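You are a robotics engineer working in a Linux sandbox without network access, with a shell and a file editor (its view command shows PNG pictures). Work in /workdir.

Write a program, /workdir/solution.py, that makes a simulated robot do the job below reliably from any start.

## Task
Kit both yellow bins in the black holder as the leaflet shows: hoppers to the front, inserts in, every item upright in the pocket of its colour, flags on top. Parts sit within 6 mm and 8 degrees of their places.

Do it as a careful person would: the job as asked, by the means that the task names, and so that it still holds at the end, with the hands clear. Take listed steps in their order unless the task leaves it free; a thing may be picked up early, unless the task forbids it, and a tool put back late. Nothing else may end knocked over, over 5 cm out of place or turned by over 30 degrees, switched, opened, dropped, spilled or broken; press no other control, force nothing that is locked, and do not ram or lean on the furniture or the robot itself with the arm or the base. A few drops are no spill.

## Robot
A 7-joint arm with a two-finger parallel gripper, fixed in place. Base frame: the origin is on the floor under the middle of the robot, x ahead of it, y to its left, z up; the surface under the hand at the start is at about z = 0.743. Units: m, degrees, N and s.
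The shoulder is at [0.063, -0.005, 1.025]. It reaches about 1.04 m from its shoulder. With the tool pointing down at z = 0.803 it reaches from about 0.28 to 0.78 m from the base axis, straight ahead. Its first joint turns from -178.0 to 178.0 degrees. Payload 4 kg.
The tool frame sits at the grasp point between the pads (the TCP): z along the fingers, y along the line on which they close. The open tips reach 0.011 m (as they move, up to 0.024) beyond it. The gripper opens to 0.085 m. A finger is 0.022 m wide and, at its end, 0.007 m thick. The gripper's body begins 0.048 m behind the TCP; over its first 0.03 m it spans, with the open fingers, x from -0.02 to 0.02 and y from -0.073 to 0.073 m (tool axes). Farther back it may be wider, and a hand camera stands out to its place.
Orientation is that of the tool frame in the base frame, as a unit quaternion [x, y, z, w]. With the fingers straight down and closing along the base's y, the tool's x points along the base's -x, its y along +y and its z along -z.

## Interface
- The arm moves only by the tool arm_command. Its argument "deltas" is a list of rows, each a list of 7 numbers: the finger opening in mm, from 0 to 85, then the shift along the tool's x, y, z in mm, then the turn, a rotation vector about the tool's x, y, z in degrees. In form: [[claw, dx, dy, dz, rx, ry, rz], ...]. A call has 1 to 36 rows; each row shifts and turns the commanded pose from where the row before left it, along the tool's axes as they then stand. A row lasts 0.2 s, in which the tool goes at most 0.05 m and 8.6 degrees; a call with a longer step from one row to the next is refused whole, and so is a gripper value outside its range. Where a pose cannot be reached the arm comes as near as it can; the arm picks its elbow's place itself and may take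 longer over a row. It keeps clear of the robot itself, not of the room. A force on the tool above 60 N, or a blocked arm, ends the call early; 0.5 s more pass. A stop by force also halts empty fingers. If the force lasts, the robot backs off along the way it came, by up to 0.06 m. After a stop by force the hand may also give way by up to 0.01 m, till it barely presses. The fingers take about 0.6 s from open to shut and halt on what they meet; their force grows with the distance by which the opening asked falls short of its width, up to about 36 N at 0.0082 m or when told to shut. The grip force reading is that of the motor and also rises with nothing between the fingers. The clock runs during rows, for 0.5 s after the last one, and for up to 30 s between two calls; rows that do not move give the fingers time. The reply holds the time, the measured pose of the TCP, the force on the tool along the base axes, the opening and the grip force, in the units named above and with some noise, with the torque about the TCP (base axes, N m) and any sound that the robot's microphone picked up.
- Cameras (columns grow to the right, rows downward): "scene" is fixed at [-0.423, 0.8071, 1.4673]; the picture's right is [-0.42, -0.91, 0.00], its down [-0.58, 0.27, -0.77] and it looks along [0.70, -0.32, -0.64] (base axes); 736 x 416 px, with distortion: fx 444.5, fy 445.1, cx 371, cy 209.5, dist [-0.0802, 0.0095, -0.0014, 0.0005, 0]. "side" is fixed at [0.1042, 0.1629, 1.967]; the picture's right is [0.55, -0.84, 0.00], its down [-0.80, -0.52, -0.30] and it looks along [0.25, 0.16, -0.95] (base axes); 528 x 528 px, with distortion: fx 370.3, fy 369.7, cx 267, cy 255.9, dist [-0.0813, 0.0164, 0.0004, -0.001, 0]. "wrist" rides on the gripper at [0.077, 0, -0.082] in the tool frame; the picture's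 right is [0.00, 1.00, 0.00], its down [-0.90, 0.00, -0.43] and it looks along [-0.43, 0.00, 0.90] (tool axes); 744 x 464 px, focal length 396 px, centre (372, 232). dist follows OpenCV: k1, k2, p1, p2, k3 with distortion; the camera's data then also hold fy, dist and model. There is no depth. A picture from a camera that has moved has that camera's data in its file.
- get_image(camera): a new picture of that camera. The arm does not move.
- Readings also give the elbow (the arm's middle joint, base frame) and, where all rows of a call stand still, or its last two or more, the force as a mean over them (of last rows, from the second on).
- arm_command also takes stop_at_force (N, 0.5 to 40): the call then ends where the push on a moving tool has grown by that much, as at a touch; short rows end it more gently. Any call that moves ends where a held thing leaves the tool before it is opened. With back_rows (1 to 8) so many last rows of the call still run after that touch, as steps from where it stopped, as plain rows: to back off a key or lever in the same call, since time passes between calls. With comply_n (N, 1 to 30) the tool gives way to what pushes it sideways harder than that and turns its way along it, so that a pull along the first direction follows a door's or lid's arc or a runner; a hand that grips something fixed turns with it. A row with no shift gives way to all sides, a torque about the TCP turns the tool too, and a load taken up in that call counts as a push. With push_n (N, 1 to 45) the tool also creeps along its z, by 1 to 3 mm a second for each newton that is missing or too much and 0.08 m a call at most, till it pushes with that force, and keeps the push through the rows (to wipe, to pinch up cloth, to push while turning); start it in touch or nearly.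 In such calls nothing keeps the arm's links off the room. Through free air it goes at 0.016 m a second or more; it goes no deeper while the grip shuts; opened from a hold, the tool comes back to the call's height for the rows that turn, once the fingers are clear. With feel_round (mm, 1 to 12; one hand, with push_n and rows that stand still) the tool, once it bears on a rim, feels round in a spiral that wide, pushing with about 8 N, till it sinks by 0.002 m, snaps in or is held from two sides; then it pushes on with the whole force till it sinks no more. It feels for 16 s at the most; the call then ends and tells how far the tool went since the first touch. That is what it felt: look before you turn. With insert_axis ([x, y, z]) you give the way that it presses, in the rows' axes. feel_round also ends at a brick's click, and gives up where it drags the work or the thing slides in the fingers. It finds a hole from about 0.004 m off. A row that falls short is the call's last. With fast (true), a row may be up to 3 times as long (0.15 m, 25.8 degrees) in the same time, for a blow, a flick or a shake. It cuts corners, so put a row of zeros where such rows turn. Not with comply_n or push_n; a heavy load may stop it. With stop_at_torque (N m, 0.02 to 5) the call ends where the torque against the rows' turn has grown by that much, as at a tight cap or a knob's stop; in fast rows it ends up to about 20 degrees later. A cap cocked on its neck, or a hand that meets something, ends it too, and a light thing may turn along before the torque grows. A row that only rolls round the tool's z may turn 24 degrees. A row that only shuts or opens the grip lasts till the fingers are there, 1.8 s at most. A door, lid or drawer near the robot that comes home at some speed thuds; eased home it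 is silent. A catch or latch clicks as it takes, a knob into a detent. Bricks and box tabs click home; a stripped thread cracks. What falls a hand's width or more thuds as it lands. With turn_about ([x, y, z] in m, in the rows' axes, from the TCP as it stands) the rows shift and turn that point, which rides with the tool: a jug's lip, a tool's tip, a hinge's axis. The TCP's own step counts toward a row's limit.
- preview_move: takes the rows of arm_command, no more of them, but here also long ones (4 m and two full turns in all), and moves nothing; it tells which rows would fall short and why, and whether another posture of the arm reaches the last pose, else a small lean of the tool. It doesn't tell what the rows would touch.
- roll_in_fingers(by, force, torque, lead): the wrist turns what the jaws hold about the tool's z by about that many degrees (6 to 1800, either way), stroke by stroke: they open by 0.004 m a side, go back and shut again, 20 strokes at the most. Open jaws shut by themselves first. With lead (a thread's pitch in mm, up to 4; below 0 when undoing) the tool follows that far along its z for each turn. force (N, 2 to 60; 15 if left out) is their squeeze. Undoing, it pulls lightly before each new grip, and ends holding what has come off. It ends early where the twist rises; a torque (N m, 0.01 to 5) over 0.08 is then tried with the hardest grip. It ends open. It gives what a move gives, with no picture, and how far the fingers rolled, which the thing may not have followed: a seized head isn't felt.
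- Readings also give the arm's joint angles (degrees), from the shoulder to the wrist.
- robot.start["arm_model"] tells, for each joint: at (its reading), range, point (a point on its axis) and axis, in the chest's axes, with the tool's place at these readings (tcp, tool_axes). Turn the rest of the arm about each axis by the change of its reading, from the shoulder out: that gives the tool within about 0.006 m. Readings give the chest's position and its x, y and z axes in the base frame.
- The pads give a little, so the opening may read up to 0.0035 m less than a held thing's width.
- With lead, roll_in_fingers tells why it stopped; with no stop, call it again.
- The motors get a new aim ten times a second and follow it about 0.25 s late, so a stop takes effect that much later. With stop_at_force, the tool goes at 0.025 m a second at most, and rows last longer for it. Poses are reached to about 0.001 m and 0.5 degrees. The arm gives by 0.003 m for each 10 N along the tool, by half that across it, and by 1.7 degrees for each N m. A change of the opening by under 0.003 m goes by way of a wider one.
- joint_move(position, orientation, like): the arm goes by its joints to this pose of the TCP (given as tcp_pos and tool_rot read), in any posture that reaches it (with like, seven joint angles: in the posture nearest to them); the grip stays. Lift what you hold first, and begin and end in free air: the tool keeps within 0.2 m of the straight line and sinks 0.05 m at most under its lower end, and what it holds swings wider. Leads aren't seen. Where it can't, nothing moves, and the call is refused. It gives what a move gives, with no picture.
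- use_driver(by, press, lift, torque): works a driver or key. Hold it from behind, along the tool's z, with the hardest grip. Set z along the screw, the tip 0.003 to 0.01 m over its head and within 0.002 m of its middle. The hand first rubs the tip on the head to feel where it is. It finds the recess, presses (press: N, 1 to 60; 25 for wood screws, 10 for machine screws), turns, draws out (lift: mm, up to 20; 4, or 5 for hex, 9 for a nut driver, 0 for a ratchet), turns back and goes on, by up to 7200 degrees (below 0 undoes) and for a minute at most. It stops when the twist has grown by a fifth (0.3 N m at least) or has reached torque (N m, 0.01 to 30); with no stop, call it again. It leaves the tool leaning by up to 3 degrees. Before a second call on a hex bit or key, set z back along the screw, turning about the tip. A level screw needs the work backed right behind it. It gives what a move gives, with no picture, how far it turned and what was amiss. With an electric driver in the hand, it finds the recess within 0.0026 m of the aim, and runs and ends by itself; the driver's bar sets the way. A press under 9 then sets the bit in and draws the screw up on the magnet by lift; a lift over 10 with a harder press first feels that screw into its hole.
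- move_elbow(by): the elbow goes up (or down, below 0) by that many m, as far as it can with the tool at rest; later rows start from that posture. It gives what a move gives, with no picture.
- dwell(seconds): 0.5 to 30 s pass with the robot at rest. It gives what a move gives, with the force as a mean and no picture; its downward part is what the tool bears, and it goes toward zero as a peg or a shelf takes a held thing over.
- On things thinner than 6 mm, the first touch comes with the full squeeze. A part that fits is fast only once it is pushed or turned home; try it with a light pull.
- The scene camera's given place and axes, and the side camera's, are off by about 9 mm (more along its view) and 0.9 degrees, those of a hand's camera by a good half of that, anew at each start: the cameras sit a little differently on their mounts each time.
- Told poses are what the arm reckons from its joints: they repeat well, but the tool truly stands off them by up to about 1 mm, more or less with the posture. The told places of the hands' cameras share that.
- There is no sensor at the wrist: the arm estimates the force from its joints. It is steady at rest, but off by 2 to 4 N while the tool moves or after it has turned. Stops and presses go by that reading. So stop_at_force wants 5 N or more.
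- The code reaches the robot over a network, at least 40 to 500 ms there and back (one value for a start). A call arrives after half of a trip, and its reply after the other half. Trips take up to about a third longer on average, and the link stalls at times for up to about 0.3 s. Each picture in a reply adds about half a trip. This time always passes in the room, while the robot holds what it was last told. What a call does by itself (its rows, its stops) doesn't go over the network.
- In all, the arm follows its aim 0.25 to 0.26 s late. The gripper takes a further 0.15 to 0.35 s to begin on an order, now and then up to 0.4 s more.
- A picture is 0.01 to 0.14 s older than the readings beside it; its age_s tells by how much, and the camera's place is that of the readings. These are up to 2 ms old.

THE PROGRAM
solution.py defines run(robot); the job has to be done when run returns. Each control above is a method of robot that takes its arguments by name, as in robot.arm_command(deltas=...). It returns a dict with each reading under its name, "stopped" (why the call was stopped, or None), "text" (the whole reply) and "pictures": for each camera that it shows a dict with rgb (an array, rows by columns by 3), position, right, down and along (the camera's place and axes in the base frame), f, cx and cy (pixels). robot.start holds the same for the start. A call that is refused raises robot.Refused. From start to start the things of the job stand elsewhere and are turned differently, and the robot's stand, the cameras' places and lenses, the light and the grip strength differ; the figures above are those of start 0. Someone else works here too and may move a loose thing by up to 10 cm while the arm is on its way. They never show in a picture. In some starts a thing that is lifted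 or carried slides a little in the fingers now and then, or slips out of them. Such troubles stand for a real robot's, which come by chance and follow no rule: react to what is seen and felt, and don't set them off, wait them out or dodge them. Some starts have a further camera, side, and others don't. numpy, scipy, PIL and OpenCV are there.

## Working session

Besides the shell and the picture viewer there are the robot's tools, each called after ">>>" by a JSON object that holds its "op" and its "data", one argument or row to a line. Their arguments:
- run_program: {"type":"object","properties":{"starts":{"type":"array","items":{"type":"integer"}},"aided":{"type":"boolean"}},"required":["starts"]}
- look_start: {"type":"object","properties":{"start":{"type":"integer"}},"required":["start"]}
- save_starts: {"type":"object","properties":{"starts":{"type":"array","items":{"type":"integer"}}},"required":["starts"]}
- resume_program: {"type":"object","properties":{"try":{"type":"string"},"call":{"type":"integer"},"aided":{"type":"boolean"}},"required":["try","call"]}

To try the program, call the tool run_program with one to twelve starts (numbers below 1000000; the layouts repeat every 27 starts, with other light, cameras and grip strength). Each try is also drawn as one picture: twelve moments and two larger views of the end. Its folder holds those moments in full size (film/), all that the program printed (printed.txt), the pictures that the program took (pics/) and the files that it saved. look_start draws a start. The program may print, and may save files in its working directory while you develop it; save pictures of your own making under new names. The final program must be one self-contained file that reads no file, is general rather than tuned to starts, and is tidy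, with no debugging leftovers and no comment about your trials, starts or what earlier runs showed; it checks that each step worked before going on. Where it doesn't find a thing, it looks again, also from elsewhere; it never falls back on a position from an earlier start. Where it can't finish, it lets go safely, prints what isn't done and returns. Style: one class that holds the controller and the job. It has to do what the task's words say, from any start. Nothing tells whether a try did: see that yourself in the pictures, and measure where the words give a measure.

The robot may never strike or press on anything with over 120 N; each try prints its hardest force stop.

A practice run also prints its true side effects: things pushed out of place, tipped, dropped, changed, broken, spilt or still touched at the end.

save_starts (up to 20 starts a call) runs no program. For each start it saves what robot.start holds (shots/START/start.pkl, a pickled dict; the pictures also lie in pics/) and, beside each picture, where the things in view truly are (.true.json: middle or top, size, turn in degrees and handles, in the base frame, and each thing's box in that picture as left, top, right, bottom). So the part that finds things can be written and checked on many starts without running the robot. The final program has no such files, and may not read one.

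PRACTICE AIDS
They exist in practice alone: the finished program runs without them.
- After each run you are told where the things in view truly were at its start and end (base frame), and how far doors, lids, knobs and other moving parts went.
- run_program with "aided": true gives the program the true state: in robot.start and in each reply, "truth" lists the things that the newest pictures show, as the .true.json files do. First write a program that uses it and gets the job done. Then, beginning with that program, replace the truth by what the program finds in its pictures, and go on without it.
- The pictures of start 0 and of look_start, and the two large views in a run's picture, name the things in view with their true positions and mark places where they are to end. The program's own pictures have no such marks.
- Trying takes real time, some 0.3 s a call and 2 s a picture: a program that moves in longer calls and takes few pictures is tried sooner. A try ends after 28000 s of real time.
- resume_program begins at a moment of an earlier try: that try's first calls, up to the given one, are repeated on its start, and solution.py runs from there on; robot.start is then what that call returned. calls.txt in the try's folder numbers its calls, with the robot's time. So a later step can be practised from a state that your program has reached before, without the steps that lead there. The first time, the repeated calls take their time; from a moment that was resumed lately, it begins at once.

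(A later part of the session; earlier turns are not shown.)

```bash
cd /workdir/dev && cat p4_job.py
```

```text
    # ---------------------------------------------------------------- looking around

    def look(self, point, yaw, tilt=25, distance=500):
        """Aims the wrist camera at a point, as nearly as asked. Returns the view in a list, or an empty one."""
        for more, aside in sorted(product((0, 10, 20, 30, -15), range(-90, 91, 15)),
                                  key=lambda change: abs(change[0]) + .4 * abs(change[1])):
            turned = downward(yaw + aside, tilt + more)
            tool = self.raised(shift(*point - apply(turned @ self.mount, (0, 0, distance))) @ turned)
            if self.distance(self.hand(tool, self.gap), self.known()) > 15 and self.travel(tool):
                return [self.picture()]
        return []

    def find_holder(self):
        """Looks about for the holder, and then straight at what may be it, until it shows plainly."""
        holder = self.holder
        for azimuth in sorted((45, 20, -10, -45, 80), key=lambda angle: abs(angle - .7 * bearing(self.tool[:2, 3]))):
            centre = turn(z=azimuth) @ shift(520, 0, self.table)
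            for _ in range(3):
                views, holder.pose = self.look(centre[:3, 3], bearing(centre[:2, 3])), None
                score = self.find(holder, views, centre, (330, 330), least=.25, spread=LEVEL)
                if holder.pose is None:
                    break
                holder.pose[2, 3] = self.table
                if score > SURE and norm((holder.pose - centre)[:2, 3]) < 90:
                    if holder.pose[:2, 1] @ holder.pose[:2, 3] < 0:
                        holder.pose = holder.pose @ shift(y=-8) @ turn(z=180)
                    holder.done = True
                    return views
                centre = holder.pose
        raise RuntimeError("the holder isn't to be seen")

    def sweep(self, stations):
        """Views of the bench from some stations (x, y, yaw, tilt) in the holder's frame."""
        self.fingers(OPEN)
        heading = bearing(self.holder.pose[:2, 1])
        return [view for x, y, yaw, tilt in stations
                for view in self.look(apply(self.holder.pose, (x, y, 0)), heading + yaw, tilt)]

    def find_standing(self, things, views):
        """Searches the whole bench for those of the things that aren't known yet."""
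        centre = self.holder.pose @ shift(*BENCH_MIDDLE)
        for thing in things:
            rack = self.racks.get(thing.kind)
            if thing.pose is not None or rack and rack.pose is None:
                continue
            if rack:
                slots = [posed(thing, pose) for pose in self.stages(thing)]
                scores = [self.fit(body, views, NUDGED, reaches=(4, 2)) for body in slots]
                thing.pose = slots[np.argmax(scores)].pose if max(scores, default=0) > .3 else None
            elif thing.kind == "bin":
                self.find(thing, views, centre @ shift(400 * np.sign(thing.seat[0, 3])), (300, 360))
            else:
                self.find(thing, views, centre, BENCH_HALF)

    def survey(self):
        """Finds everything on the bench, and with it how the wrist camera sits on its mount."""
        views = self.find_holder() + self.sweep(STATIONS[0])
        self.calibrate([self.holder], views, (24, 16, 10, 5))
        self.find_standing(self.inserts, views)
        self.calibrate(self.known(), views, (5, 3, 2))
        order = self.bins + self.things
        self.find_standing(order, views)
        for stations in STATIONS[1:]:
            if len(self.known()) < len(self.things):
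                more = self.sweep(stations)
                self.find_standing(order, more)
                views += more
                self.find_standing(order, views)
        self.calibrate(self.known(self.leaflet), views, (3, 2, 2))

    @staticmethod
    def lose(thing):
        thing.last, thing.pose, thing.done = thing.pose, None, False

    def shows(self, thing, views):
        """Whether the views show a thing where its model is, or very near."""
        return self.fit(thing, views, NUDGED, reaches=(4, 2)) > (.52 if thing.kind == "bin" else .3)

    def follow(self, thing, views):
        """Measures anew where a thing sits in its play, and takes along the items and flags that are in it."""
        before = thing.pose
        self.fit(thing, views)
        (score, count), shifted, thing.pose = self.agreement(thing, views), thing.pose, before
        if score > max(.4, self.fit(thing, views, NUDGED, reaches=(6, 4, 2)) + .12) and count > 80:
            thing.pose = shifted
        for part in self.items + self.flags:
            if part.parent is thing and part.done:
                part.pose = thing.pose @ inv(before) @ part.pose

    def recheck(self, views):
        """Forgets the places of loose things that should show in these views but don't."""
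        for thing in self.bins + self.inserts:
            if thing.done and views:
                self.follow(thing, views)
        fixed = [self.holder, self.leaflet] + [part.parent for part in self.parts if part.done]
        for thing in self.known(*fixed):
            if self.agreement(thing, views)[1] > 60 and not self.shows(thing, views):
                self.lose(thing)

    def locate(self, thing, views, centre, extent):
        """Searches views for a lost thing: where it was, standing elsewhere, lying, or propped on something."""
        score, rack = .5, self.racks.get(thing.kind)
        if thing.last is not None:
            thing.pose = thing.last
            score = self.fit(thing, views, reaches=(4, 2)) + .1
            if self.seated(thing) and self.shows(thing, views):
                score = max(score, SURE)
            if score < .6 or not self.stable(thing):
                score, thing.pose = .5, None
        if score < CERTAIN and rack and rack.pose is not None:
            racked = [shift(z=RACK_FLOOR)] + rests(thing, (90, 180), rack.high[2:])
            score = self.find(thing, views, rack.pose, (75, 30), racked, score)
        if score < CERTAIN:
            flat = rests(thing, {"anchor": (0, 87), "flag": (0, 90, 180)}.get(thing.kind, (0, 90)))
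            score = self.find(thing, views, centre, extent, flat, score)
        if score < SURE:
            propped = rests(thing, (20,)) if thing.high[0] > 55 else rests(thing, (90, 0, 60, 30), (20, 39, 0))
            self.find(thing, views, centre, extent, propped, score + .1, LOOSE)
        if thing.pose is not None and thing.kind in MARKS:
            self.tell_ends(thing, views)

    def search(self, thing):
        """Looks for a lost thing, and for what else has moved: around its last place, then all over the bench."""
        rounds = [(stations, shift(*BENCH_MIDDLE), BENCH_HALF) for stations in STATIONS]
        if thing.last is not None:
            x, y, _ = apply(inv(self.holder.pose), middle(posed(thing, thing.last)))
            rounds.insert(0, ([(x, y, yaw, tilt) for yaw, tilt in ALL_ROUND], shift(x, y), (260, 260)))
        for stations, centre, extent in rounds:
            views = self.sweep(stations)
            self.recheck(views)
            for lost in self.things if views else ():
                if lost.pose is None and (lost is thing or lost.last is not None):
                    self.locate(lost, views, self.holder.pose @ centre, extent)
            if thing.pose is not None:
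                return
        thing.last = None

    # ---------------------------------------------------------------- planning

    @staticmethod
    def holds(thing, tilt, depth):
        """The ways to hold a thing with this tilt to its axis: the tool's pose in its frame, and the width."""
        length, places = HOLDS[thing.kind]
        sine, cosine = np.sin(np.radians(abs(tilt))), np.cos(np.radians(tilt))
        if depth:
            length, places = (depth - 5 * abs(cosine) - 6 * (1 - sine)) / sine, LYING_HOLDS[thing.kind]
        holds = [(shift(x, y, tips + length * cosine + 9 * sine) @ downward(yaw + side, tilt)
                  @ shift(z=length - finger_reach(width)), width)
                 for x, y, tips, yaw, width in places for side in (0, 180)]
        if depth and thing.kind == "flag":
            holds += [(shift(z=21) @ turn(y=90) @ shift(z=-31) @ grip, 40) for grip, _ in holds]
        return holds

    def access(self, thing, pose, grip, gap):
        """The tool's way up from a thing at `pose`, first straight, then back if need be, and its merit; or None."""
        body, tool = posed(thing, pose), pose @ grip
        low = self.joints(tool) if tool[2, 2] < -.3 and abs(tool[2, 1]) < .6 else None
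        if low is None or any(norm(to_step(inv(place.pose @ place.grip) @ tool)) < 16 for place in self.blocked):
            return None
        hand, others = self.hand(tool, gap), self.known(thing)
        if apply(tool, hand.wire)[:, 2].min() < self.table + 1.5 or self.distance(hand, [body], 1) < 1:
            return None
        room = self.distance(hand, others, 10)
        rise = np.array([0, 0, 1]) - tool[2, 1] * tool[:3, 1]
        clear = shift(*LIFT * rise) @ tool
        inward = turn(z=bearing(self.shoulder - apply(tool, (0, 0, -WRIST_TO_TCP))))[:3, 0]
        for back in (0, 20, 40, 60, 80) if room >= 1 and self.joints(clear) is not None else ():
            above = shift(*back * inward) @ self.raised(tool, [body])
            high = self.joints(above)
            if high is None or np.abs(low - high).max() > 75:
                continue
            for at in np.linspace(clear, above, 6 if back else 3):
                bodies = [posed(hand, at)] + [posed(thing, at @ inv(grip))] * (back > 0)
                room = min(self.distance(one, others, room) for one in bodies)
            merit = room - .02 * np.abs(low[[4, 6]]).sum() - .1 * norm(tool[:2, 3] - middle(body)[:2])
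            merit -= .05 * back + 40 * abs(tool[2, 1]) + .01 * norm((pose - thing.pose)[:2, 3])
            place = SimpleNamespace(pose=pose, grip=grip, gap=gap, rise=rise, above=above, merit=merit, final=False)
            return place if room >= 1 else None
        return None

    def plans(self, thing, goals, steepest=180, source=None):
        """Yields ways to take a thing from where it is, or from `source`, to one of the goals; upright holds first."""
        spins = range(0, 360, 15 if thing.kind in RADIUS else 180 if thing.kind in ("carton", "flag") else 360)
        starts = [(thing.pose if source is None else source) @ turn(z=spin) for spin in spins]
        depths, tilts = (DEPTHS, LYING_TILTS) if lies(thing, starts[0]) else ((0,), TILTS)
        tilts = sorted({sign * tilt for tilt in tilts for sign in (1, -1) if tilt <= steepest}, key=abs)
        for cant, depth, tilt in product(CANTS if thing.kind == "bin" else (0,), depths, tilts):
            for square, width in self.holds(thing, tilt, depth):
                grip, gap = canted(square, cant), width + (10 if depth else 18) + cant / 2
                start = best_of(self.access(thing, pose, grip, gap) for pose in starts)
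                goal = start and best_of(self.access(thing, pose, grip, width + 7 + cant / 2) for pose in goals
                                         if not cant or self.access(thing, pose, square, width + 7))
                if goal:
                    merit = start.merit + goal.merit - .3 * abs(tilt) + .05 * tilt - .3 * width * (thing.kind == "flag")
                    yield SimpleNamespace(thing=thing, tilt=tilt, depth=depth, cant=cant, width=width,
                                          start=start, goal=goal, merit=merit)

    def plan(self, thing, goals, steepest=180):
        """The best of the first ways to take a thing to one of the goals, or None."""
        def early(way):
            return (way.depth, way.cant) == (first.depth, first.cant) and abs(way.tilt) <= abs(first.tilt) + 20

        ways = self.plans(thing, goals, steepest)
        first = next(ways, None)
        return best_of([first, *takewhile(early, ways)])

    def stages(self, thing):
        """Poses within easy reach where a thing can be set down upright and out of the way, to be taken anew."""
        rack = self.racks.get(thing.kind)
        if rack:
            slots = product((-SLOTS[thing.kind], SLOTS[thing.kind]), range(0, 360, 30 if thing.kind in RADIUS else 180))
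            poses = [rack.pose @ shift(x, 0, RACK_FLOOR) @ turn(z=yaw) for x, yaw in slots if rack.pose is not None]
            return [pose for pose in poses if self.distance(posed(thing, pose), self.known(thing, rack)) > 6]
        if thing.kind == "bin":
            backwards = self.holder.pose @ thing.seat @ shift(y=-14) @ turn(z=180)
            if self.distance(posed(thing, backwards), self.known(thing, self.holder)) > 6:
                return [backwards] + self.free_spots(thing)
        return self.free_spots(thing)

    def free_spots(self, thing, rest=np.eye(4)):
        """Resting poses on the bench, in each turn those with most room that aren't far from the thing."""
        cell, corner = 5, self.holder.pose @ shift(*np.subtract(BENCH_MIDDLE, BENCH_HALF))
        free = np.pad(np.ones([2 * half // cell - 3 for half in BENCH_HALF[::-1]], np.uint8), 2)
        to_edge = cv2.distanceTransform(free, cv2.DIST_L2, 5)
        for other in self.known(thing) + [posed(one, self.holder.pose @ one.seat) for one in self.bins]:
            paint(free, apply(inv(corner) @ other.pose, other.wire) / cell, 0)
        room = cell * np.minimum(cv2.distanceTransform(free, cv2.DIST_L2, 5), 3 + to_edge / 3)
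        spots = apply(corner, np.dstack([*np.indices(free.shape)[::-1] * cell, 0 * free]))[..., :2]
        reach = norm(spots - self.shoulder[:2], axis=2)
        room_needed = np.where((reach > 360) & (reach < 680 + thing.high[1]), 15, np.inf)
        poses = []
        for yaw in range(0, 360, 30):
            turned = turn(z=yaw) @ rest
            left = cv2.erode(room, paint(np.zeros((71, 71), np.uint8), apply(turned, thing.wire) / cell + 35, 1))
            merit = (left >= room_needed) * (200 + np.minimum(left, 60) - norm(spots - middle(thing)[:2], axis=2) / 15)
            best = islice(peaks(merit, max(0, merit.max() - 30), 12), 6)
            poses += [corner @ shift(u * cell, v * cell) @ turned for u, v in best]
        return poses

    def route(self, thing):
        """A plan that brings a thing to its seat, or to a spot from where it can be brought there; or None."""
        seat = [thing.parent.pose @ thing.seat]
        plan = self.plan(thing, seat, 45)
        if not plan:
            stages = [pose for pose in self.stages(thing) if any(self.plans(thing, seat, 30, pose))]
            plan = self.plan(thing, stages) or self.plan(thing, seat)
            if not plan and lies(thing, thing.pose):
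                spots = [pose for rest in rests(thing, (90,)) for pose in self.free_spots(thing, rest)[::2]]
                plan = self.plan(thing, [pose for pose in spots if any(self.plans(thing, stages + seat, 60, pose))])
        if plan:
            plan.goal.final = plan.goal.pose is seat[0]
        return plan

    def clearing(self, thing, plan):
        """A plan for an item that the seated thing would hit or shut in, or that keeps the hand from it; or None."""
        waiting = [item for item in self.items if item.pose is not None and not item.done and item is not thing]
        start, thing.pose = thing.pose, thing.parent.pose @ thing.seat
        close = [item for item in waiting if self.distance(thing, [item], 40) < 40]
        close = [item for item in close if self.distance(thing, [item]) < 5 or not self.plan(item, self.stages(item))]
        thing.pose = start
        for item in () if plan or close else [item for item in waiting if self.distance(thing, [item], 150) < 150]:
            start, item.pose = item.pose, None
            if self.route(thing):
                close.append(item)
            item.pose = start
        return next(filter(None, (self.plan(item, self.stages(item)) for item in close)), None)

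    def drag_plan(self, thing):
        """A way to draw a fallen thing towards the open under the shut finger tips, or None."""
        others, top = self.known(thing), middle(thing) + (0, 0, 200)
        top[2] -= min(200, self.cast(top, np.array([[0., 0, -1]]), [thing])[0][0])
        least = min(0, self.distance(thing, others)) - 1
        ways = []
        for angle in (-20, 0, 20, 160, 180, 200) if thing.kind in RADIUS else range(0, 360, 20):
            way = DRAG * turn(z=bearing(thing.pose[:2, 2]) + angle)[:3, 0]
            path = [posed(thing, shift(*share * way) @ thing.pose) for share in (0, .3, .65, 1)]
            if self.margin(path[-1]) > 50 and all(self.distance(body, others) > least for body in path):
                merit = self.distance(path[-1], others, 100) - .3 * abs(norm(middle(path[-1]) - self.shoulder) - 600)
                ways.append(SimpleNamespace(way=way, path=path, merit=merit))
        for plan in sorted(ways, key=lambda way: -way.merit):
            for tilt, yaw in product((0, 20, -20, 40), range(0, 360, 15)):
                grip = inv(thing.pose) @ shift(*top + (0, 0, 8)) @ downward(yaw, tilt) @ shift(z=-finger_reach(0))
                if all(self.access(thing, body.pose, grip, 0) for body in plan.path):
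                    plan.start = self.access(thing, thing.pose, grip, 0)
                    return plan
        return None

    # ---------------------------------------------------------------- handling

    @staticmethod
    def seated(thing):
        if thing.parent is None or thing.parent.pose is None:
            return False
        off = inv(thing.parent.pose @ thing.seat) @ thing.pose
        twist = {"bin": 1, "insert": 1, "carton": 2, "flag": 2}.get(thing.kind, 0) * bearing(off[:2, 0])
        return norm(off[:3, 3]) < 4.5 and lean(off) < 6 and abs(wrap(twist)) < 10

    def pick(self, thing, plan):
        """Comes down on a thing, looking at it on the way, grips it and lifts it. A hold that fails stays blocked."""
        start = plan.start
        self.blocked.append(start)
        self.fingers(start.gap)
        if not self.travel(start.above):
            raise RuntimeError(f"{thing.name}: the arm has no free way there")
        thing.pose = start.pose
        for height, options in ((LIFT, {}), (0, {"stop_at_force": 8})):
            self.confirm(thing, start.pose, RESTING, .35)
            if not self.move(shift(*height * start.rise) @ thing.pose @ start.grip, **options):
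                self.lose(thing)
                raise RuntimeError(f"{thing.name}: the hand was stopped on the way down")
        self.confirm(thing, start.pose, NUDGED, .15)
        self.fingers(max(0, plan.width - (10 if thing.high[0] > 55 or plan.depth else 7)))
        if abs(self.opening - plan.width) > 3.5:
            self.fingers(start.gap)
            self.lose(thing)
            raise RuntimeError(f"{thing.name}: not gripped as meant")
        self.blocked.pop()
        self.held, self.grip, thing.width = thing, self.gripped(thing, start.grip), self.opening
        self.move(shift(*LIFT * start.rise) @ self.tool, 12)
        self.move(start.above)

    def confirm(self, thing, expected, spread, least):
        """Measures where a thing stands, if a new picture shows it, and makes sure that it hasn't been moved."""
        before, views = thing.pose, [self.picture()]
        if self.agreement(thing, views)[1] < 30:
            return
        if self.fit(thing, views, spread) < least or norm(middle(thing) - middle(posed(thing, expected))) > 7:
            thing.pose = before
            self.lose(thing)
            raise RuntimeError(f"{thing.name}: not where it was")

    def gripped(self, thing, grip):
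        """The tool's pose in the frame of a thing that the jaws have centred and squared, and that sags in them."""
        step = to_step(inv(thing.pose @ grip) @ self.tool) * (1, 0, 1, 0, 1, 0)
        return canted(grip, SAG * abs(grip[:3, 3] @ grip[:3, 1])) @ to_pose(step)

    def aim(self, thing, place):
        """Sees where the seat is and how the held thing has slid or swung. Returns the tool's pose in its frame."""
        view = self.picture()
        tool = view.hand.pose
        best, best_pose = .25, tool @ inv(self.grip)
        for slide, swing in product(SLIDES, SWINGS + (WIDE_SWINGS if thing.kind in LYING_HOLDS else ())):
            grip, pads = shift(z=slide) @ self.grip, shift(z=5 + slide / 2)
            if thing.kind == "bin":
                grip, spreads = canted(grip, swing), [HANGING]
            else:
                grip, spreads = grip @ pads @ turn(y=swing) @ inv(pads), [SWINGING] if swing else [SLIDING, SWINGING]
            for spread in spreads:
                thing.pose = tool @ inv(grip)
                score = self.fit(thing, [view], spread, tool @ pads, (12, 8, 5, 3, 2))
                score -= .1 * bool(slide or swing) + .02 * (spread is SWINGING)
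                if score > best:
                    best, best_pose = score, thing.pose
            if best > SURE:
                break
        thing.pose = best_pose
        if place.final and thing.parent is not self.holder:
            self.follow(thing.parent, [view])
            place.pose = thing.parent.pose @ thing.seat
        return inv(thing.pose) @ tool

    def lower(self, thing, place, grip, aside):
        """Lowers the held thing onto its place, or a little beside it. Returns how far short of it the thing stops."""
        tool = shift(*aside) @ place.pose @ grip
        over = self.move(shift(z=LIFT) @ tool, stop_at_force=10)
        if over and norm((inv(self.aim(thing, place)) - inv(grip))[:3, 3]) < 6.5 + norm(aside):
            slid = max(0, (tool - place.pose @ self.grip)[2, 3])
            self.move(shift(z=LIFT - 12) @ tool, stop_at_force=10)
            self.move(shift(z=-2 - slid) @ tool, 5, stop_at_force=14)
        return self.tool[2, 3] - tool[2, 3]

    def put(self, thing, place):
        """Carries the held thing over a place, sets it down, lets it go and looks at it. Tells if it is down."""
        if not self.travel(place.above):
            return False
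        across, rim = self.tool[:3, 1], np.inf
        for x, y in TRIES:
            change = inv(self.grip) @ self.aim(thing, place)
            if place.final and lean(change) > (25 if thing.kind == "bin" else 15):
                return False
            if lean(change) > 3 and not self.move(place.above @ change):
                return False
            short = self.lower(thing, place, self.grip @ change, x * np.cross((0, 0, 1), across) + y * across)
            if thing.kind == "flag" and self.reply["stopped"] and 8 < short < 30:
                rim = self.tool[2, 3]
                self.press(self.tool, 10, feel_round=4)
                short -= rim - self.tool[2, 3]
            sunk = 11 < rim - self.tool[2, 3] < INSERT_TOP
            if short < (8 if thing.kind in ("bin", "flag") else 15) + 6 * sunk:
                break
            rim = self.tool[2, 3]
            self.move(shift(z=LIFT) @ self.tool, 15)
            self.move(place.above @ change)
        else:
            return False
        self.let_go(place.gap)
        self.move(place.above)
        thing.pose = place.pose
        thing.done = place.final
        if not self.shows(thing, [self.picture()]):
            self.lose(thing)
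        return True

    def let_go(self, gap):
        thing, self.held = self.held, None
        thing.pose = self.tool @ inv(self.grip)
        self.fingers(gap)
        self.move(shift(z=LIFT) @ self.tool, 15)

    def withdraw(self):
        """Eases down whatever is still held until it bears, lets it go, and takes the hand up clear."""
        try:
            if self.held:
                thing = self.held
                height = apply(self.tool, self.load(self.tool)[0].wire)[:, 2].min() - self.table - 2
                self.move(shift(z=-height) @ self.tool, 10, stop_at_force=8)
                self.let_go(thing.width + 7)
                self.lose(thing)
            self.move(self.raised(self.tool))
        except (RuntimeError, self.robot.Refused) as trouble:
            print(f"Withdrawing: {trouble}")

    def drag(self, thing, plan):
        """Presses lightly on a fallen thing and draws it along the bench."""
        self.fingers(0)
        if not self.travel(plan.start.above):
            self.blocked.append(plan.start)
            raise RuntimeError(f"{thing.name}: the arm has no free way there")
        if self.move(thing.pose @ plan.start.grip, stop_at_force=8):
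            self.move(shift(z=-14) @ self.tool, 2, stop_at_force=6)
            if self.reply["stopped"]:
                self.press(shift(*plan.way) @ self.tool, 7)
        self.move(shift(z=PASSING_HEIGHT) @ self.tool)
        self.lose(thing)

    def transfer(self, thing, plan):
        """Moves a thing as planned. Where that fails, it is set down in the open or where it came from."""
        self.pick(thing, plan)
        if not self.put(thing, plan.goal):
            self.blocked.append(plan.goal)
            spots = self.stages(thing) if thing.kind in LYING_HOLDS else ()
            spot = best_of(self.access(thing, pose, self.grip, plan.start.gap) for pose in spots)
            self.put(thing, spot or plan.start)
            raise RuntimeError(f"{thing.name}: couldn't be set down there")

    def deliver(self, thing):
        """Brings a thing to its seat; it is sought, freed, stood up and taken anew as need be."""
        self.blocked = []
        for _ in range(9):
            try:
                for one in self.things:
                    if one.pose is None and (one is thing or one.last is not None):
                        self.search(one)
                if thing.pose is None:
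                    print(f"{thing.name}: not to be seen")
                    return
                thing.done = thing.done or self.seated(thing)
                if thing.done:
                    return
                plan = self.route(thing)
                plan = self.clearing(thing, plan) or plan
                if plan:
                    self.transfer(plan.thing, plan)
                elif lies(thing, thing.pose) and (plan := self.drag_plan(thing)):
                    self.drag(thing, plan)
                else:
                    print(f"{thing.name}: no way to take it")
                    return
            except (RuntimeError, self.robot.Refused) as trouble:
                print(trouble)
                self.withdraw()

    def work(self):
        """Does the leaflet's steps in order. Only in the last round does it go on past a step that isn't complete."""
        try:
            self.survey()
            for last_round in (False, False, True):
                for step in (self.bins, self.inserts, self.items, self.flags):
                    for thing in step:
                        if thing.parent.done:
                            self.deliver(thing)
                    if not last_round and not all(thing.done for thing in step):
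                        break
                self.recheck(self.sweep([(0, 0, yaw, tilt) for yaw, tilt in ALL_ROUND]))
                if all(thing.done for thing in self.parts):
                    print("Both kits are complete.")
                    return
        except Exception as trouble:
            print(f"Stopping: {trouble}")
            self.withdraw()
        print("Not done:", ", ".join(thing.name for thing in self.parts if not thing.done))


def run(robot):
    Kitter(robot).work()
```

```bash
cd /workdir/dev && cat p3_vision.py && cat tail_log.py && cat build.sh
```

```text
    # ---------------------------------------------------------------- pictures

    def picture(self):
        """A new view: the wrist camera's picture, white-balanced, with the camera's told pose and the hand."""
        data = self.robot.get_image(camera="wrist")["pictures"]["wrist"]
        lens = np.array([[data["f"], 0, data["cx"]], [0, data.get("fy", data["f"]), data["cy"]], [0, 0, 1]])
        rgb = np.asarray(data["rgb"], np.float32)
        if self.grey is None:
            self.grey = self.bench_grey(rgb)
        told = shift(*np.multiply(data["position"], 1000))
        told[:3, :3] = Rotation.from_matrix(np.transpose([data["right"], data["down"], data["along"]])).as_matrix()
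        return SimpleNamespace(told=told, lens=lens, rgb=cv2.GaussianBlur(rgb / self.grey, (0, 0), .6), maps={},
                               hand=self.hand(told @ inv(self.mount), self.opening))

    @staticmethod
    def bench_grey(rgb):
        """The colour of the bench: the commonest of the nearly neutral tones that aren't dark."""
        pixels = cv2.blur(rgb, (5, 5))[::4, ::4].reshape(-1, 3)
        bright = pixels.max(1)
        pixels = pixels[(bright > .45 * np.percentile(bright, 85)) & (np.ptp(pixels, axis=1) < .24 * bright)]
        if len(pixels) < 50:
            return np.full(3, 140, np.float32)
        level = np.log(pixels.mean(1))
        steps = np.linspace(level.min(), level.max(), 40)
        counts = np.abs(level[:, None] - steps) < .13
        return np.median(pixels[counts[:, counts.sum(0).argmax()]], axis=0)

    @staticmethod
    def likeness(view, colour):
        """For each pixel, from 0 to 255, how much it looks like this colour."""
        if colour not in view.maps:
            hue, saturation, value = cv2.split(cv2.cvtColor(view.rgb, cv2.COLOR_RGB2HSV))
            if colour == "black":
                like = ramp(value, .9, .5) * ramp(saturation * value, .2, .1)
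            elif colour == "pale black":
                like = ramp(value, 1.25, 1) * ramp(saturation, .32, .18)
            elif colour == "white":
                like = ramp(value, .4, .65) * ramp(saturation, .32, .18)
            elif colour == "bright":
                like = ramp(value, 1.05, 1.25) * ramp(saturation, .32, .18)
            elif colour == "glint":
                usual = cv2.medianBlur(np.clip(100 * value, 0, 255).astype(np.uint8), 31) / 100
                like = ramp(cv2.blur(np.abs(value - usual) / (usual + .1), (3, 3)), .05, .25) * ramp(saturation, .6, .3)
            elif colour == "steel":
                like = .7 + .3 * ramp(saturation, .5, .25)
            else:
                centre, tolerance, low, high = COLOURS[colour.split()[-1]]
                if colour.startswith("pale"):
                    centre, tolerance, low = centre - 4, tolerance + 14, .16
                like = (ramp(np.abs(wrap(hue - centre)), 1.3 * tolerance, .7 * tolerance) * ramp(value, .08, .2)
                        * ramp(saturation, .5 * low, low) * ramp(saturation, high + .12, high))
            view.maps[colour] = (255 * like).round().astype(np.uint8)
        return view.maps[colour]

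    def eye(self, view):
        return view.told @ self.correction

    @staticmethod
    def pixels(view, points):
        """Where points, given in the camera's frame, show in the picture."""
        scaled = points @ view.lens.T
        return scaled[:, :2] / np.maximum(scaled[:, 2:], 1)

    @staticmethod
    def cast(starts, rays, things):
        """For each ray the depth, the thing's number (or -1) and the colour of what it meets first."""
        depth, owner, colour = np.full(len(rays), np.inf), np.full(len(rays), -1), np.full(len(rays), "", "U12")
        for number, thing in enumerate(things):
            origin = np.broadcast_to(apply(inv(thing.pose), starts), rays.shape)
            way = rays @ thing.pose[:3, :3]
            unit = way / norm(way, axis=1, keepdims=True)
            for part in thing.solids:
                to_centre = part.centre - origin
                near = np.flatnonzero((to_centre ** 2).sum(1) - (to_centre * unit).sum(1) ** 2 < part.radius ** 2)
                if not len(near):
                    continue
                slope = way[near] @ part.planes[:, :3].T + 1e-12
                cross = -(origin[near] @ part.planes[:, :3].T + part.planes[:, 3]) / slope
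                enter = np.where(slope < 0, cross, -np.inf).max(1)
                hit = (enter > 0) & (enter < np.where(slope > 0, cross, np.inf).min(1)) & (enter < depth[near])
                depth[near[hit]], owner[near[hit]], colour[near[hit]] = enter[hit], number, part.colour
        return depth, owner, colour

    def outline(self, thing, view):
        """Points on those outlines of a thing that should show, their normals in the picture and colours."""
        eye = self.eye(view)
        to_eye = inv(eye) @ thing.pose
        points, normals, colours = [np.zeros((0, 3))], [np.zeros((0, 2))], []
        for part in thing.solids[:2] if thing.kind == "hand" else thing.solids:
            seen = apply(to_eye, part.points)
            if seen[:, 2].min() < 20:
                continue
            corners = self.pixels(view, seen)
            ring = cv2.convexHull(corners.astype(np.float32), returnPoints=False)[:, 0]
            sides = corners[np.roll(ring, -1)] - corners[ring]
            lengths = norm(sides, axis=1) + 1e-9
            stops = np.arange(1, lengths.sum(), max(3.5, lengths.sum() / 130))
            side = np.searchsorted(lengths.cumsum(), stops)
            rest = ((lengths.cumsum()[side] - stops) / lengths[side])[:, None]
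            points.append(rest * part.points[ring[side]] + (1 - rest) * part.points[np.roll(ring, -1)[side]])
            normals.append(sides[side, ::-1] * (1, -1) / lengths[side, None])
            colours += [part.colour] * len(side)
        points, normals, colours = np.vstack(points), np.vstack(normals), np.array(colours, "U12")
        seen = apply(to_eye, points)
        at = self.pixels(view, seen)
        shown = ((at > 5) & (at < np.array(view.rgb.shape[1::-1]) - 6)).all(1)
        points, normals, colours, seen, at = (values[shown] for values in (points, normals, colours, seen, at))
        beside = np.vstack([at + step * normals for step in (-1, 1.2, 4)])
        rays = np.c_[beside, np.ones(len(beside))] @ (eye[:3, :3] @ inv(view.lens)).T
        scene = [thing] + self.known(thing) + ([] if thing.kind == "hand" else [view.hand])
        depth, owner, colour = (values.reshape(3, -1) for values in self.cast(eye[:3, 3], rays, scene))
        shown = (owner[0] == 0) & (colour[0] == colours)
        creases = (colours == "inner yellow") & (thing is self.held)
        shown &= ((colour[1:] != colours) & (depth[1:] > np.where(creases, .8, .97) * seen[:, 2])).all(0)
        return points[shown], normals[shown], colours[shown], at[shown]

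    def edges(self, thing, view, reach):
        """Seeks the thing's outline in the picture, up to `reach` pixels from where it should be."""
        points, normals, colours, at = self.outline(thing, view)
        match = SimpleNamespace(points=points, normals=normals, view=view, target=np.zeros(0), miss=np.zeros(0),
                                weight=np.zeros(0))
        if not len(points):
            return match
        steps = np.arange(-reach - 3, reach + 3.1, .5)
        grid = (at[:, None] + steps[:, None] * normals[:, None]).astype(np.float32)
        tones = cv2.remap(view.rgb, grid, None, cv2.INTER_CUBIC, borderMode=cv2.BORDER_REPLICATE)
        like = np.zeros(tones.shape[:2], np.float32)
        for colour in set(colours):
            own = colours == colour
            for shade, share in ((colour, 1), ("pale " + colour, .55))[:1 + (colour in COLOURS)]:
                found = cv2.remap(self.likeness(view, shade), grid[own], None, cv2.INTER_LINEAR,
                                  borderMode=cv2.BORDER_REPLICATE)
                like[own] = np.maximum(like[own], share / 255 * found)
        slope = norm(tones[:, 6:-4] - tones[:, 4:-6], axis=2)
        before, contrast, after = slope[:, :-2], slope[:, 1:-1], slope[:, 2:]
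        inside, outside = (like[:, :-12] + like[:, 3:-9]) / 2, (like[:, 12:] + like[:, 9:-3]) / 2
        if thing is self.held:
            inside = .5 + inside / 2
        distinct = np.array([{"white": .3, "steel": .3, "inner yellow": .3, "black": .62}.get(c, .8) for c in colours])
        weight = inside * (1 - distinct[:, None] * outside) * ramp(contrast, .02, .07)
        weight *= (contrast >= before) & (contrast > after)
        score = weight * np.sqrt(contrast) * np.exp(-.7 * (steps[6:-6] / reach) ** 2)
        best = np.arange(len(at)), score.argmax(1)
        peak = (after[best] - before[best]) / np.maximum(2 * contrast[best] - after[best] - before[best], 1e-6)
        match.miss = steps[6:-6][best[1]] + np.clip(peak, -1, 1) / 4
        match.target = (at * normals).sum(1) + match.miss
        match.weight = weight[best]
        return match

    def agreement(self, thing, views):
        """The share of the thing's outline that the pictures bear out, and the count of its points."""
        good = []
        for view in views:
            slack = np.clip(view.lens[0, 0] / norm(middle(thing) - view.told[:3, 3]), 1.5, 2.5)
            match = self.edges(thing, view, 3)
            good += list((match.weight > .25) & (np.abs(match.miss) < slack))
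        return sum(good) / (len(good) + (20 if len(views) > 1 else 5)), len(good)

    def misfit(self, match, pose, correction=np.eye(4)):
        seen = apply(inv(self.eye(match.view) @ correction) @ pose, match.points)
        return (self.pixels(match.view, seen) * match.normals).sum(1) - match.target

    @staticmethod
    def solve(errors, weights, start, spread, scale):
        """Robust least squares on `errors(x)`, with x held near zero by its expected `spread`."""
        x = np.array(start, float)
        base = errors(x)
        slopes = np.transpose([(errors(x + step) - base) / .01 for step in .01 * np.eye(len(x))])
        prior = 1 / np.square(spread)
        for _ in range(6):
            error = base + slopes @ (x - start)
            weighted = slopes.T * weights / (1 + (error / scale) ** 2) ** 2 / scale ** 2
            x -= np.linalg.solve(weighted @ slopes + np.diag(prior), weighted @ error + prior * x)
        return x

    def fit(self, thing, views, spread=RESTING, pivot=None, reaches=(10, 6, 3, 2)):
        """Moves a thing's model, in the axes of `pivot`, onto its outlines. Returns the agreement."""
        pivot = shift(*middle(thing)) if pivot is None else pivot
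        relative = inv(pivot) @ thing.pose
        step, spread = np.zeros(7), np.r_[spread, .7]
        for reach in reaches:
            matches = [self.edges(thing, view, reach) for view in views]

            def errors(x):
                pose, halo = pivot @ to_pose(x[:6]) @ relative, x[6]
                return np.concatenate([self.misfit(match, pose) for match in matches]) + halo

            step = self.solve(errors, np.concatenate([match.weight for match in matches]) / 4, step, spread, .6 * reach)
            thing.pose = pivot @ to_pose(step[:6]) @ relative
        return self.agreement(thing, views)[0]

    def calibrate(self, things, views, reaches):
        """Fits the wrist camera's mount, the bench's height and the places of things on it, all together."""
        def moved(thing, x, number):
            dx, dy, yaw = x[7 + 3 * number:10 + 3 * number]
            return thing.pose @ shift(dx, dy, x[6]) @ turn(z=yaw)

        for reach in reaches:
            matches = [(n, self.edges(thing, view, reach)) for n, thing in enumerate(things) for view in views]
            fingers = [self.edges(view.hand, view, 2 * reach) for view in views if reach < 8]

            def errors(x):
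                poses, mount = [moved(thing, x, n) for n, thing in enumerate(things)], to_pose(x[:6])
                return np.concatenate([self.misfit(match, poses[n], mount) for n, match in matches]
                                      + [self.misfit(match, match.view.hand.pose, mount) / 2 for match in fingers])

            weights = np.concatenate([match.weight for _, match in matches] + [match.weight for match in fingers])
            spread = np.r_[5, 5, 5, .5, .5, .5, 3, np.full(3 * len(things), 20)]
            step = self.solve(errors, weights / 4, np.zeros(len(spread)), spread, .6 * reach)
            self.correction = self.correction @ to_pose(step[:6])
            self.table += step[6]
            for number, thing in enumerate(things):
                thing.pose = moved(thing, step, number)

    # ---------------------------------------------------------------- finding things

    def probes(self, thing, rest):
        """Points with colours and weights that tell a resting thing from above: on it, and just beside it."""
        wire = apply(rest, thing.wire)
        low, high = wire.min(0) - 13, wire.max(0) + 13
        pitch = max(1.5, (high - low)[:2].max() / 110)
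        grid = np.array(list(product(np.arange(low[0], high[0], pitch), np.arange(low[1], high[1], pitch), [high[2]])))
        body = SimpleNamespace(pose=rest, solids=thing.solids)
        depth, owner, colours = self.cast(grid, np.tile([0., 0, -1], (len(grid), 1)), [body])
        on = owner == 0
        top = grid[on] - np.outer(depth[on], (0, 0, 1))
        colours = np.array([{"white": "bright", "steel": "glint"}.get(colour, colour) for colour in colours[on]])
        distance, nearest = cKDTree(top[:, :2]).query(grid[:, :2])
        random = np.random.default_rng(0)
        beside = random.choice(np.flatnonzero((distance > 5) & (distance < 12)), 30)
        probes = [(np.r_[grid[i, :2], top[nearest[i], 2]], colours[nearest[i]], -.7 / 30) for i in beside]
        if thing.kind == "cartridge":
            collar = np.flatnonzero((colours != "black") & (apply(inv(rest), top)[:, 2] > 90))
            probes += [(top[i], "black", -.4 / 12) for i in random.choice(collar, 12)]
        painted = np.ones(len(top), bool)
        for ring in thing.solids[2:] if thing.kind == "insert" else ():
            walls = ring.planes[np.abs(ring.planes[:, 2]) < .5]
            painted &= (apply(inv(rest), top) @ walls[:, :3].T + walls[:, 3]).max(1) > -4
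        present = sorted(set(colours))
        for colour in present:
            chosen = random.choice(np.flatnonzero(painted & (colours == colour)), 10 + 40 // len(present))
            probes += [(top[i], colour, 1 / len(chosen) / len(present)) for i in chosen]
        if thing.kind in ("can", "cartridge", "bottle", "carton") and thing.colour != "white":
            probes += [(top[i] * (.7, .7, 0) + (0, 0, share * wire[:, 2].max()), thing.colour, 1 / 24)
                       for share in (.1, .35, .6) for i in random.choice(len(top), 8)]
        return probes

    def plan_view(self, views, colour, plane, size):
        """The mean likeness to a colour over a grid, whose cell (u, v) lies at `plane` @ (u, v, 0, 1)."""
        total, count = np.zeros(size[::-1], np.float32), np.zeros(size[::-1], np.float32)
        for view in views:
            to_eye = inv(self.eye(view))
            if "free" not in view.maps:
                free = np.ones(view.rgb.shape[:2], np.float32)
                for part in view.hand.solids[:8]:
                    paint(free, self.pixels(view, apply(to_eye @ view.hand.pose, part.points)), 0)
                view.maps["free"] = cv2.erode(free, np.ones((9, 9)))
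            warp = view.lens @ (to_eye @ plane)[:3, [0, 1, 3]]
            free, like = (cv2.warpPerspective(image, warp, size, flags=cv2.INTER_LINEAR | cv2.WARP_INVERSE_MAP)
                          for image in (view.maps["free"], self.likeness(view, colour)))
            total += free * like
            count += free
        return total / 255 / np.maximum(count, min(len(views), 1.5))

    def candidates(self, thing, views, centre, extent, rest, taken):
        """Yields likely places for a thing that rests like `rest`, near the frame `centre` and not on those `taken`."""
        cell = 3
        probes = self.probes(thing, rest)
        radius = max(norm(point[:2]) for point, _, _ in probes)
        border = int(radius / cell) + 2
        width, height = (int(2 * half / cell) for half in extent)
        corner = centre @ shift(-extent[0], -extent[1])
        maps = {}
        for point, colour, _ in probes:
            level = round(point[2] / 5)
            if (colour, level) not in maps:
                plane = corner @ shift(-border * cell, -border * cell, 5 * level) @ np.diag([cell, cell, 1, 1])
                maps[colour, level] = self.plan_view(views, colour, plane, (width + 2 * border, height + 2 * border))
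        upright = lean(rest) < 1
        period = 180 if upright and thing.kind in ("carton", "flag", "flag rack", "anchor rack", "holder") else 360
        yaws = [0] if upright and thing.kind in RADIUS else np.arange(0, period, np.clip(400 // radius, 3, 10))
        best, best_yaw = np.full((height, width), -1, np.float32), np.zeros((height, width))
        for yaw in yaws:
            score = np.zeros_like(best)
            cells = (apply(turn(z=yaw), [point for point, _, _ in probes])[:, :2] / cell).round().astype(int) + border
            for (u, v), (point, colour, weight) in zip(cells, probes):
                cv2.scaleAdd(maps[colour, round(point[2] / 5)][v:v + height, u:u + width], weight, score, score)
            best_yaw[score > best] = yaw
            np.maximum(best, score, out=best)
        if self.holder.pose is not None:
            x, y = np.subtract(BENCH_HALF, 0 if upright else 25)
            bench = apply(inv(corner) @ self.holder.pose @ shift(*BENCH_MIDDLE), list(product((-x, x), (-y, y), [0])))
            best *= paint(np.zeros_like(best), bench / cell, 1)
        for other in taken:
            paint(best, apply(inv(corner) @ other.pose, other.wire) / cell, -1)
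        for u, v in peaks(best, max(.1, .5 * best.max()), 7):
            yield corner @ shift(u * cell, v * cell) @ turn(z=best_yaw[v, u])

    def margin(self, thing):
        """How far a thing's middle is from the bench's edge."""
        return (BENCH_HALF - np.abs(apply(inv(self.holder.pose), middle(thing))[:2] - BENCH_MIDDLE)).min()

    def stable(self, thing):
        """Whether a thing can be where its model is: over the bench, borne by something and sunk into nothing."""
        height = apply(thing.pose, thing.wire)[:, 2].min() - self.table
        gaps = [(self.distance(thing, [other]), other) for other in self.known(thing, self.leaflet)]
        holed = ("holder", "insert", thing.kind + " rack") if lean(thing.pose) < 30 else ()
        sunk = any(gap < -4 and other.kind not in holed for gap, other in gaps)
        borne = min(height, *(gap for gap, _ in gaps)) < 5 and self.margin(thing) > lean(thing.pose) / 6
        return borne and not sunk and height > -3

    def find(self, thing, views, centre, extent, postures=(np.eye(4),), least=.45, spread=RESTING):
        """Searches the views for a thing and takes a pose that agrees better than `least`. Returns the agreement."""
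        best, best_pose = least, thing.pose
        twins = {"bin": [shift(y=-23) @ turn(z=180)], "carton": [turn(z=90)]}.get(thing.kind, [])
        reaches = (16, 12, 8, 5, 3, 2) if thing.high[0] > 55 or spread is LOOSE else (9, 6, 4, 3, 2)
        taken = [other for other in self.known(thing, self.racks.get(thing.kind))
                 if spread is RESTING or other.name == thing.name]
        for rest in postures:
            turns = [np.eye(4)] + (twins if lean(rest) < 45 else [turn(z=180)])
            for pose in islice(self.candidates(thing, views, centre, extent, rest, taken), 8 - 2 * len(turns)):
                for twin in turns:
                    thing.pose = pose @ twin @ rest
                    score = self.fit(thing, views, spread, reaches=reaches)
                    if score > best and (thing.last is None or self.stable(thing)):
                        best, best_pose = score, thing.pose
                if best > (SURE if thing.last is None else CERTAIN):
                    thing.pose = best_pose
                    return best
        thing.pose = best_pose
        return best

    def tell_ends(self, thing, views):
        """Turns the model of a can or carton end for end if its pale marks show at the other end."""
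        def paleness(pose):
            tones = [0]
            for view in views:
                eye, points = self.eye(view), apply(pose, MARKS[thing.kind])
                depth = self.cast(eye[:3, 3], points - eye[:3, 3], self.known() + [view.hand])[0]
                at = self.pixels(view, apply(inv(eye), points[depth > .998])).round().astype(int)
                tones += [view.rgb[v, u].min() for u, v in at if 0 <= v < len(view.rgb) and 0 <= u < len(view.rgb[0])]
            return np.mean(tones)

        thing.pose = max((thing.pose, thing.pose @ shift(z=thing.high[2]) @ turn(y=180)), key=paleness)


import pickle,time,sys,traceback
class Spy:
    def __init__(s,robot): s.r=robot;s.start=robot.start;s.Refused=robot.Refused;s.truth=robot.start.get('truth');s.n=0;s.pics=0
    def __getattr__(s,name):
        def f(**kw):
            try: o=getattr(s.r,name)(**kw)
            except s.Refused as e: s.k.log('REFUSED',name,np.round(s.k.reply['joint angles']).tolist(),np.round(kw.get('like',[])).tolist(),str(e));raise
            s.n+=1
            if name=='get_image': s.truth=o.get('truth');s.pics+=1
            return o
        return f
class Dev(Kitter):
    def __init__(s,robot):
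        s.f=open('log.txt','w');s.quiet=0;s.t0=time.time();super().__init__(robot)
    def log(s,*a): print(f"#{s.robot.n} t{s.reply['time']}",*a,file=s.f,flush=True)
    def err(s,t): return str(true_err(s,t,s.robot.truth) or '').replace(',','')
    def dump(s,name): pickle.dump(dict(poses=[t.pose for t in s.things],correction=s.correction,table=s.table,grey=s.grey,done=[t.done for t in s.things],lasts=[t.last for t in s.things]),open(name+'.pkl','wb'))
    def picture(s):
        v=super().picture();v.n=s.robot.n;s.v=v;pickle.dump(dict(poses=[t.pose for t in s.things],correction=s.correction,table=s.table,grey=s.grey,done=[t.done for t in s.things],lasts=[t.last for t in s.things],opening=s.opening,tool=s.tool,truth=s.robot.truth,grip=s.grip,held=s.held and [t is s.held for t in s.things].index(True),call=s.robot.n,pic=s.robot.pics),open('states.pkl','ab'));return v
    def find(s,t,*a,**k):
        s.quiet+=1;r=super().find(t,*a,**k);s.quiet-=1;s.log('find',t.name,None if t.pose is None else round(r,2),s.err(t));return r
    def fit(s,t,views,*a,**k):
        p=t.pose;r=super().fit(t,views,*a,**k)
        if not s.quiet:
            s.log('fit',sys._getframe(1).f_code.co_name,t.name,round(r,2),'moved',str(to_step(inv(p)@t.pose).round(1).tolist()).replace(',',''),'err',s.err(t))
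            cv2.imwrite(f'v{views[0].n:03d}.jpg',draw(s,views[0],[t]+([s.held] if s.held else [])))
        return r
    def find_standing(s,*a): s.quiet+=1;super().find_standing(*a);s.quiet-=1
    def aim(s,t,place):
        s.quiet+=1;r=super().aim(t,place);s.quiet-=1;v=s.v
        s.log('aim',t.name,round(s.agreement(t,[v])[0],2),'moved',str(to_step(s.grip@inv(r)).round(1).tolist()).replace(',',''),'err',s.err(t));cv2.imwrite(f'v{v.n:03d}.jpg',draw(s,v,[t,t.parent]));return r
    def drag(s,t,plan): s.log('DRAG',t.name,plan.way.round(),middle(t).round());super().drag(t,plan)
    def move(s,goal,*a,**k):
        r=super().move(goal,*a,**k);s.log('move',sys._getframe(1).f_code.co_name,r,(s.reply['stopped'] or '').replace('the force on the tool changed by as much as was asked','force').split('; the commanded')[0],str(np.r_[(s.tool-goal)[:3,3],to_step(inv(goal)@s.tool)[3:]].round(1).tolist()).replace(',',''),'F',s.reply['wrist_force'],round(s.opening,1));return r
    def fingers(s,g): super().fingers(g);s.log('fingers',g,round(s.opening,1),s.reply['grasp_force'],s.reply['stopped'] or '')
    def read(s,r):
        h=s.held
        try: super().read(r)
        except RuntimeError:
            s.picture();s.log('SLIP',h.name,r['stopped'],'tool',s.tool[:3,3].round(),[(t['name'],t['centre'],t['tilt']) for t in s.robot.truth or [] if t['tilt']>3]);raise
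        for l in r['text'].splitlines():
            if any(w in l.lower() for w in('sound','heard','thud','click')): s.log('SOUND',l)
    def lose(s,t): s.log('LOSE',sys._getframe(1).f_code.co_name,t.name,s.err(t));super().lose(t)
    def pick(s,t,plan):
        s.log('PICK',t.name,'tilt',plan.tilt,'at',plan.goal.grip[:2,3].round(),'w',plan.width,'depth',plan.depth,'cant',plan.cant,'z',round(plan.goal.grip[2,3]),'lean',round(lean(t.pose)),'final',plan.goal.final,'merit',round(plan.start.merit),round(plan.goal.merit),'real',round(time.time()-s.t0));return super().pick(t,plan)
    def deliver(s,t):
        try: super().deliver(t)
        except Exception: s.log(traceback.format_exc());raise
    def survey(s):
        super().survey();s.log('SURVEY',to_step(s.correction).round(2),round(s.table,1),'missing',[t.name for t in s.things if t.pose is None],'real',round(time.time()-s.t0));s.dump('survey')
def run(robot):
    k=Dev(Spy(robot));k.robot.k=k
    import builtins
    def pr(*a,**kw):
        builtins.print(*a,**kw)
        if not kw: k.log('SAY',*a)
    globals()['print']=pr
    try: k.work()
    except Exception as e: k.log(traceback.format_exc());print('CRASH',repr(e))
    finally: k.dump('end');k.log('END real',round(time.time()-k.t0))
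#!/bin/bash
cd /workdir/dev
if [ -n "$1" ]; then cat p1_head.py p2_motion.py p3_vision.py p4_job.py devlib.py "$1" > ../solution.py; else cat p1_head.py p2_motion.py p3_vision.py p4_job.py > ../solution.py; fi
python3 -m py_compile ../solution.py
```

```bash
cd /workdir/dev && cat t42.py && echo ---- && cat t33.py && echo ---- && cat t26.py && echo ---- && cat t32.py && echo ---- && cat common.py && ls /workdir /workdir/tries 2>/dev/null | head -80
```

```text
# replays the bins' aims
from common import *
import re
R=[]
for run in sys.argv[2:]:
    L=open(f'../runs/{run}/log.txt').readlines();S={s['call']:s for s in states(run)};k=Kitter(Fake(0));n=0
    for l in L:
        if 'PICK' in l: hold=' '.join(l.split()[5:]).split('depth')[0];n=0
        if ' aim yellow bin' in l and n<2 and re.search(sys.argv[1],hold):
            n+=1;c=int(l.split()[0][1:]);s=S[c];restore(k,s);k.__dict__.pop('picture',0);v=view_of(k,s);k.picture=lambda:v;t=k.held
            g=k.aim(t,SimpleNamespace(final=False));a=k.agreement(t,[v]);e=true_err(k,t,s['truth']);m=to_step(k.grip@inv(g)).round(1)
            if e: R.append([a[0],a[1],norm(e[:2]),abs(e[2]),abs(e[4]-e[5])])
            if '14.5' in hold or (e and norm(e[:3])>3.5): print(run,c,hold,round(a[0],2),a[1],m,e)
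print(len(R),np.mean(R,0).round(2),np.max(R,0).round(2))
----
from common import *
for a in sys.argv[1:]:
    run,c=a.split(':');k,v,s=at(run,int(c));t=k.held;k.picture=lambda:v;f=k.fit;R=[]
    def fit(t,*a,**kw):
        r=f(t,*a,**kw);R.append((round(r,2),to_step(k.grip@inv(v.hand.pose)@t.pose).round(1)[[0,2,4]].tolist()));return min(r,.7)
    k.fit=fit;k.aim(t,SimpleNamespace(final=False));print(a,R[:4],'...',sorted(R)[::-1][:5])
----
from common import *
F=[]
for a in sys.argv[1:]:
    run,c=a.split(':');k,v,s=at(run,int(c));t=k.held;k.picture=lambda:v;t0=time.time()
    g=k.aim(t,SimpleNamespace(final=True));print(a,to_step(k.grip@inv(g)).round(1),np.round(k.agreement(t,[v]),2),true_err(k,t,s['truth']),round(time.time()-t0,1))
    im=draw(k,v,[t,t.parent],2)[230:,400:1100];F.append(f'/tmp/c{len(F)}.png');cv2.imwrite(F[-1],im)
os.system('python3 mont.py 3 0.6 n '+' '.join(F))
----
# aims with a notable change, and parents' errors, from logs
import sys,re
for run in sys.argv[1:]:
    for l in open(f'../runs/{run}/log.txt'):
        if ' aim ' in l:
            v=[float(x) for x in re.search(r'moved \[(.*?)\]',l).group(1).split()]
            if max(map(abs,v))>3.2: print(run,l.split()[0],l.split(' aim ')[1].strip().replace('-0.0','0').replace('0.0','0'))
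        if 'lower False' in l and float(re.search(r'\[(.*?)\]',l).group(1).split()[2])>9: print(run,l.split()[0],'MISS',re.search(r'\[(.*?)\]',l).group(1).split()[2])
----
import sys,pickle,time,os
exec(''.join(open(f).read() for f in('p1_head.py','p2_motion.py','p3_vision.py','p4_job.py','devlib.py') if os.path.exists(f)))
exec(os.environ.get("OV",""))
from mont import mont
np.set_printoptions(suppress=True,linewidth=200)
class Fake:
    def __init__(s,n): s.start=pickle.load(open(f'../shots/{n}/start.pkl','rb'))
    def get_image(s,camera): return {'pictures':{camera:s.next}}
def set_truth(k,tr):
    for t,d in zip(ORDER(k),tr):
        t.pose=shift(d['centre'][0]*1000,d['centre'][1]*1000,d['foot_top_z'][0]*1000)@turn(z=d['yaw'])
        if t.kind=='bin': t.pose=t.pose@turn(z=180)@shift(y=11.5)
    k.flags[1].pose=k.flags[0].pose@shift(-80);k.racks['flag'].pose=k.flags[0].pose@shift(-40,0,-6);k.racks['anchor'].pose=k.items[6].pose@turn(z=1)@shift(30,0,-6)
def load(n):
    r=Fake(n);k=Kitter(r);V=[]
    if n==9:
        D=pickle.load(open('../runs/005_start9/views.pkl','rb'));x=np.load('../runs/005_start9/he.npy');k.correction=to_pose(np.r_[x[:3]*1000,np.degrees(x[3:6])])
        for d in D: d['pic']=d
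    else: D=pickle.load(open(f'../runs/006_start{n}/views.pkl','rb'))
    k.grey=k.bench_grey(np.vstack([d['pic']['rgb'] for d in D[:9]]).astype(np.float32))
    for d in D: r.next=d['pic'];V.append(k.picture())
    return r,k,V,D[0]['truth']

import glob,json
def states(run):
    f=open(f'../runs/{run}/states.pkl','rb');S=[]
    while True:
        try: S.append(pickle.load(f))
        except EOFError: break
    F=sorted(x for x in glob.glob(f'../runs/{run}/pics/*.png') if not os.path.basename(x).startswith('000_'));F.sort(key=lambda x:int(os.path.basename(x).split('_')[0]))
    for s,x in zip(S,F): s['file']=x
    return S
def restore(k,s):
    for t,p in zip(k.things,s['poses']): t.pose=p
    w=lambda x:x.get('wrist') if isinstance(x,dict) else x;k.correction=w(s['correction']);k.table=s['table'];k.grey=w(s['grey'])
    k.bench=s.get('bench')
    for t,d,l in zip(k.things,s.get('done',[]),s.get('lasts',[])): t.done=d;t.last=l
    if 'tool' in s: k.tool=s['tool'];k.opening=k.gap=s['opening'];k.grip=s['grip'];k.held=s['held'] and k.things[s['held']]
def view_of(k,s):
    d=json.load(open(s['file'][:-3]+'json'));d['rgb']=cv2.imread(s['file'])[:,:,::-1];k.robot.next=d;k.opening=s['opening'];k.tool=s['tool'];return k.picture()
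def at(run,call):
    k=Kitter(Fake(0));s=[s for s in states(run) if s['call']==call][0];restore(k,s);return k,view_of(k,s),s
def surveyed(run):
    """Kitter after the survey, its views, and the truth."""
    k=Kitter(Fake(int(run.split('start')[1])%27));D=pickle.load(open(f'../runs/{run}/survey.pkl','rb'));restore(k,D)
    n=int([l for l in open(f'../runs/{run}/log.txt') if 'SURVEY' in l][0].split()[0][1:])
    S=[s for s in states(run) if s['call']<=n];V=[view_of(k,s) for s in S];return k,V,S[0]['truth']
def why(k,t,p,g,gap):
    tool=p@g
    if k.joints(tool) is None: return 'J'
    h=k.hand(tool,gap)
    if apply(tool,h.wire)[:,2].min()<k.table+1.5: return 'table'
    if k.distance(h,[posed(t,p)],1)<1: return 'self'
    for o in k.known(t):
        if k.distance(h,[o])<1: return o.name
    return 'ok' if k.access(t,p,g,gap) else 'up'
/workdir:
__pycache__
dev
pics
runs
shots
solution.py
start0
```

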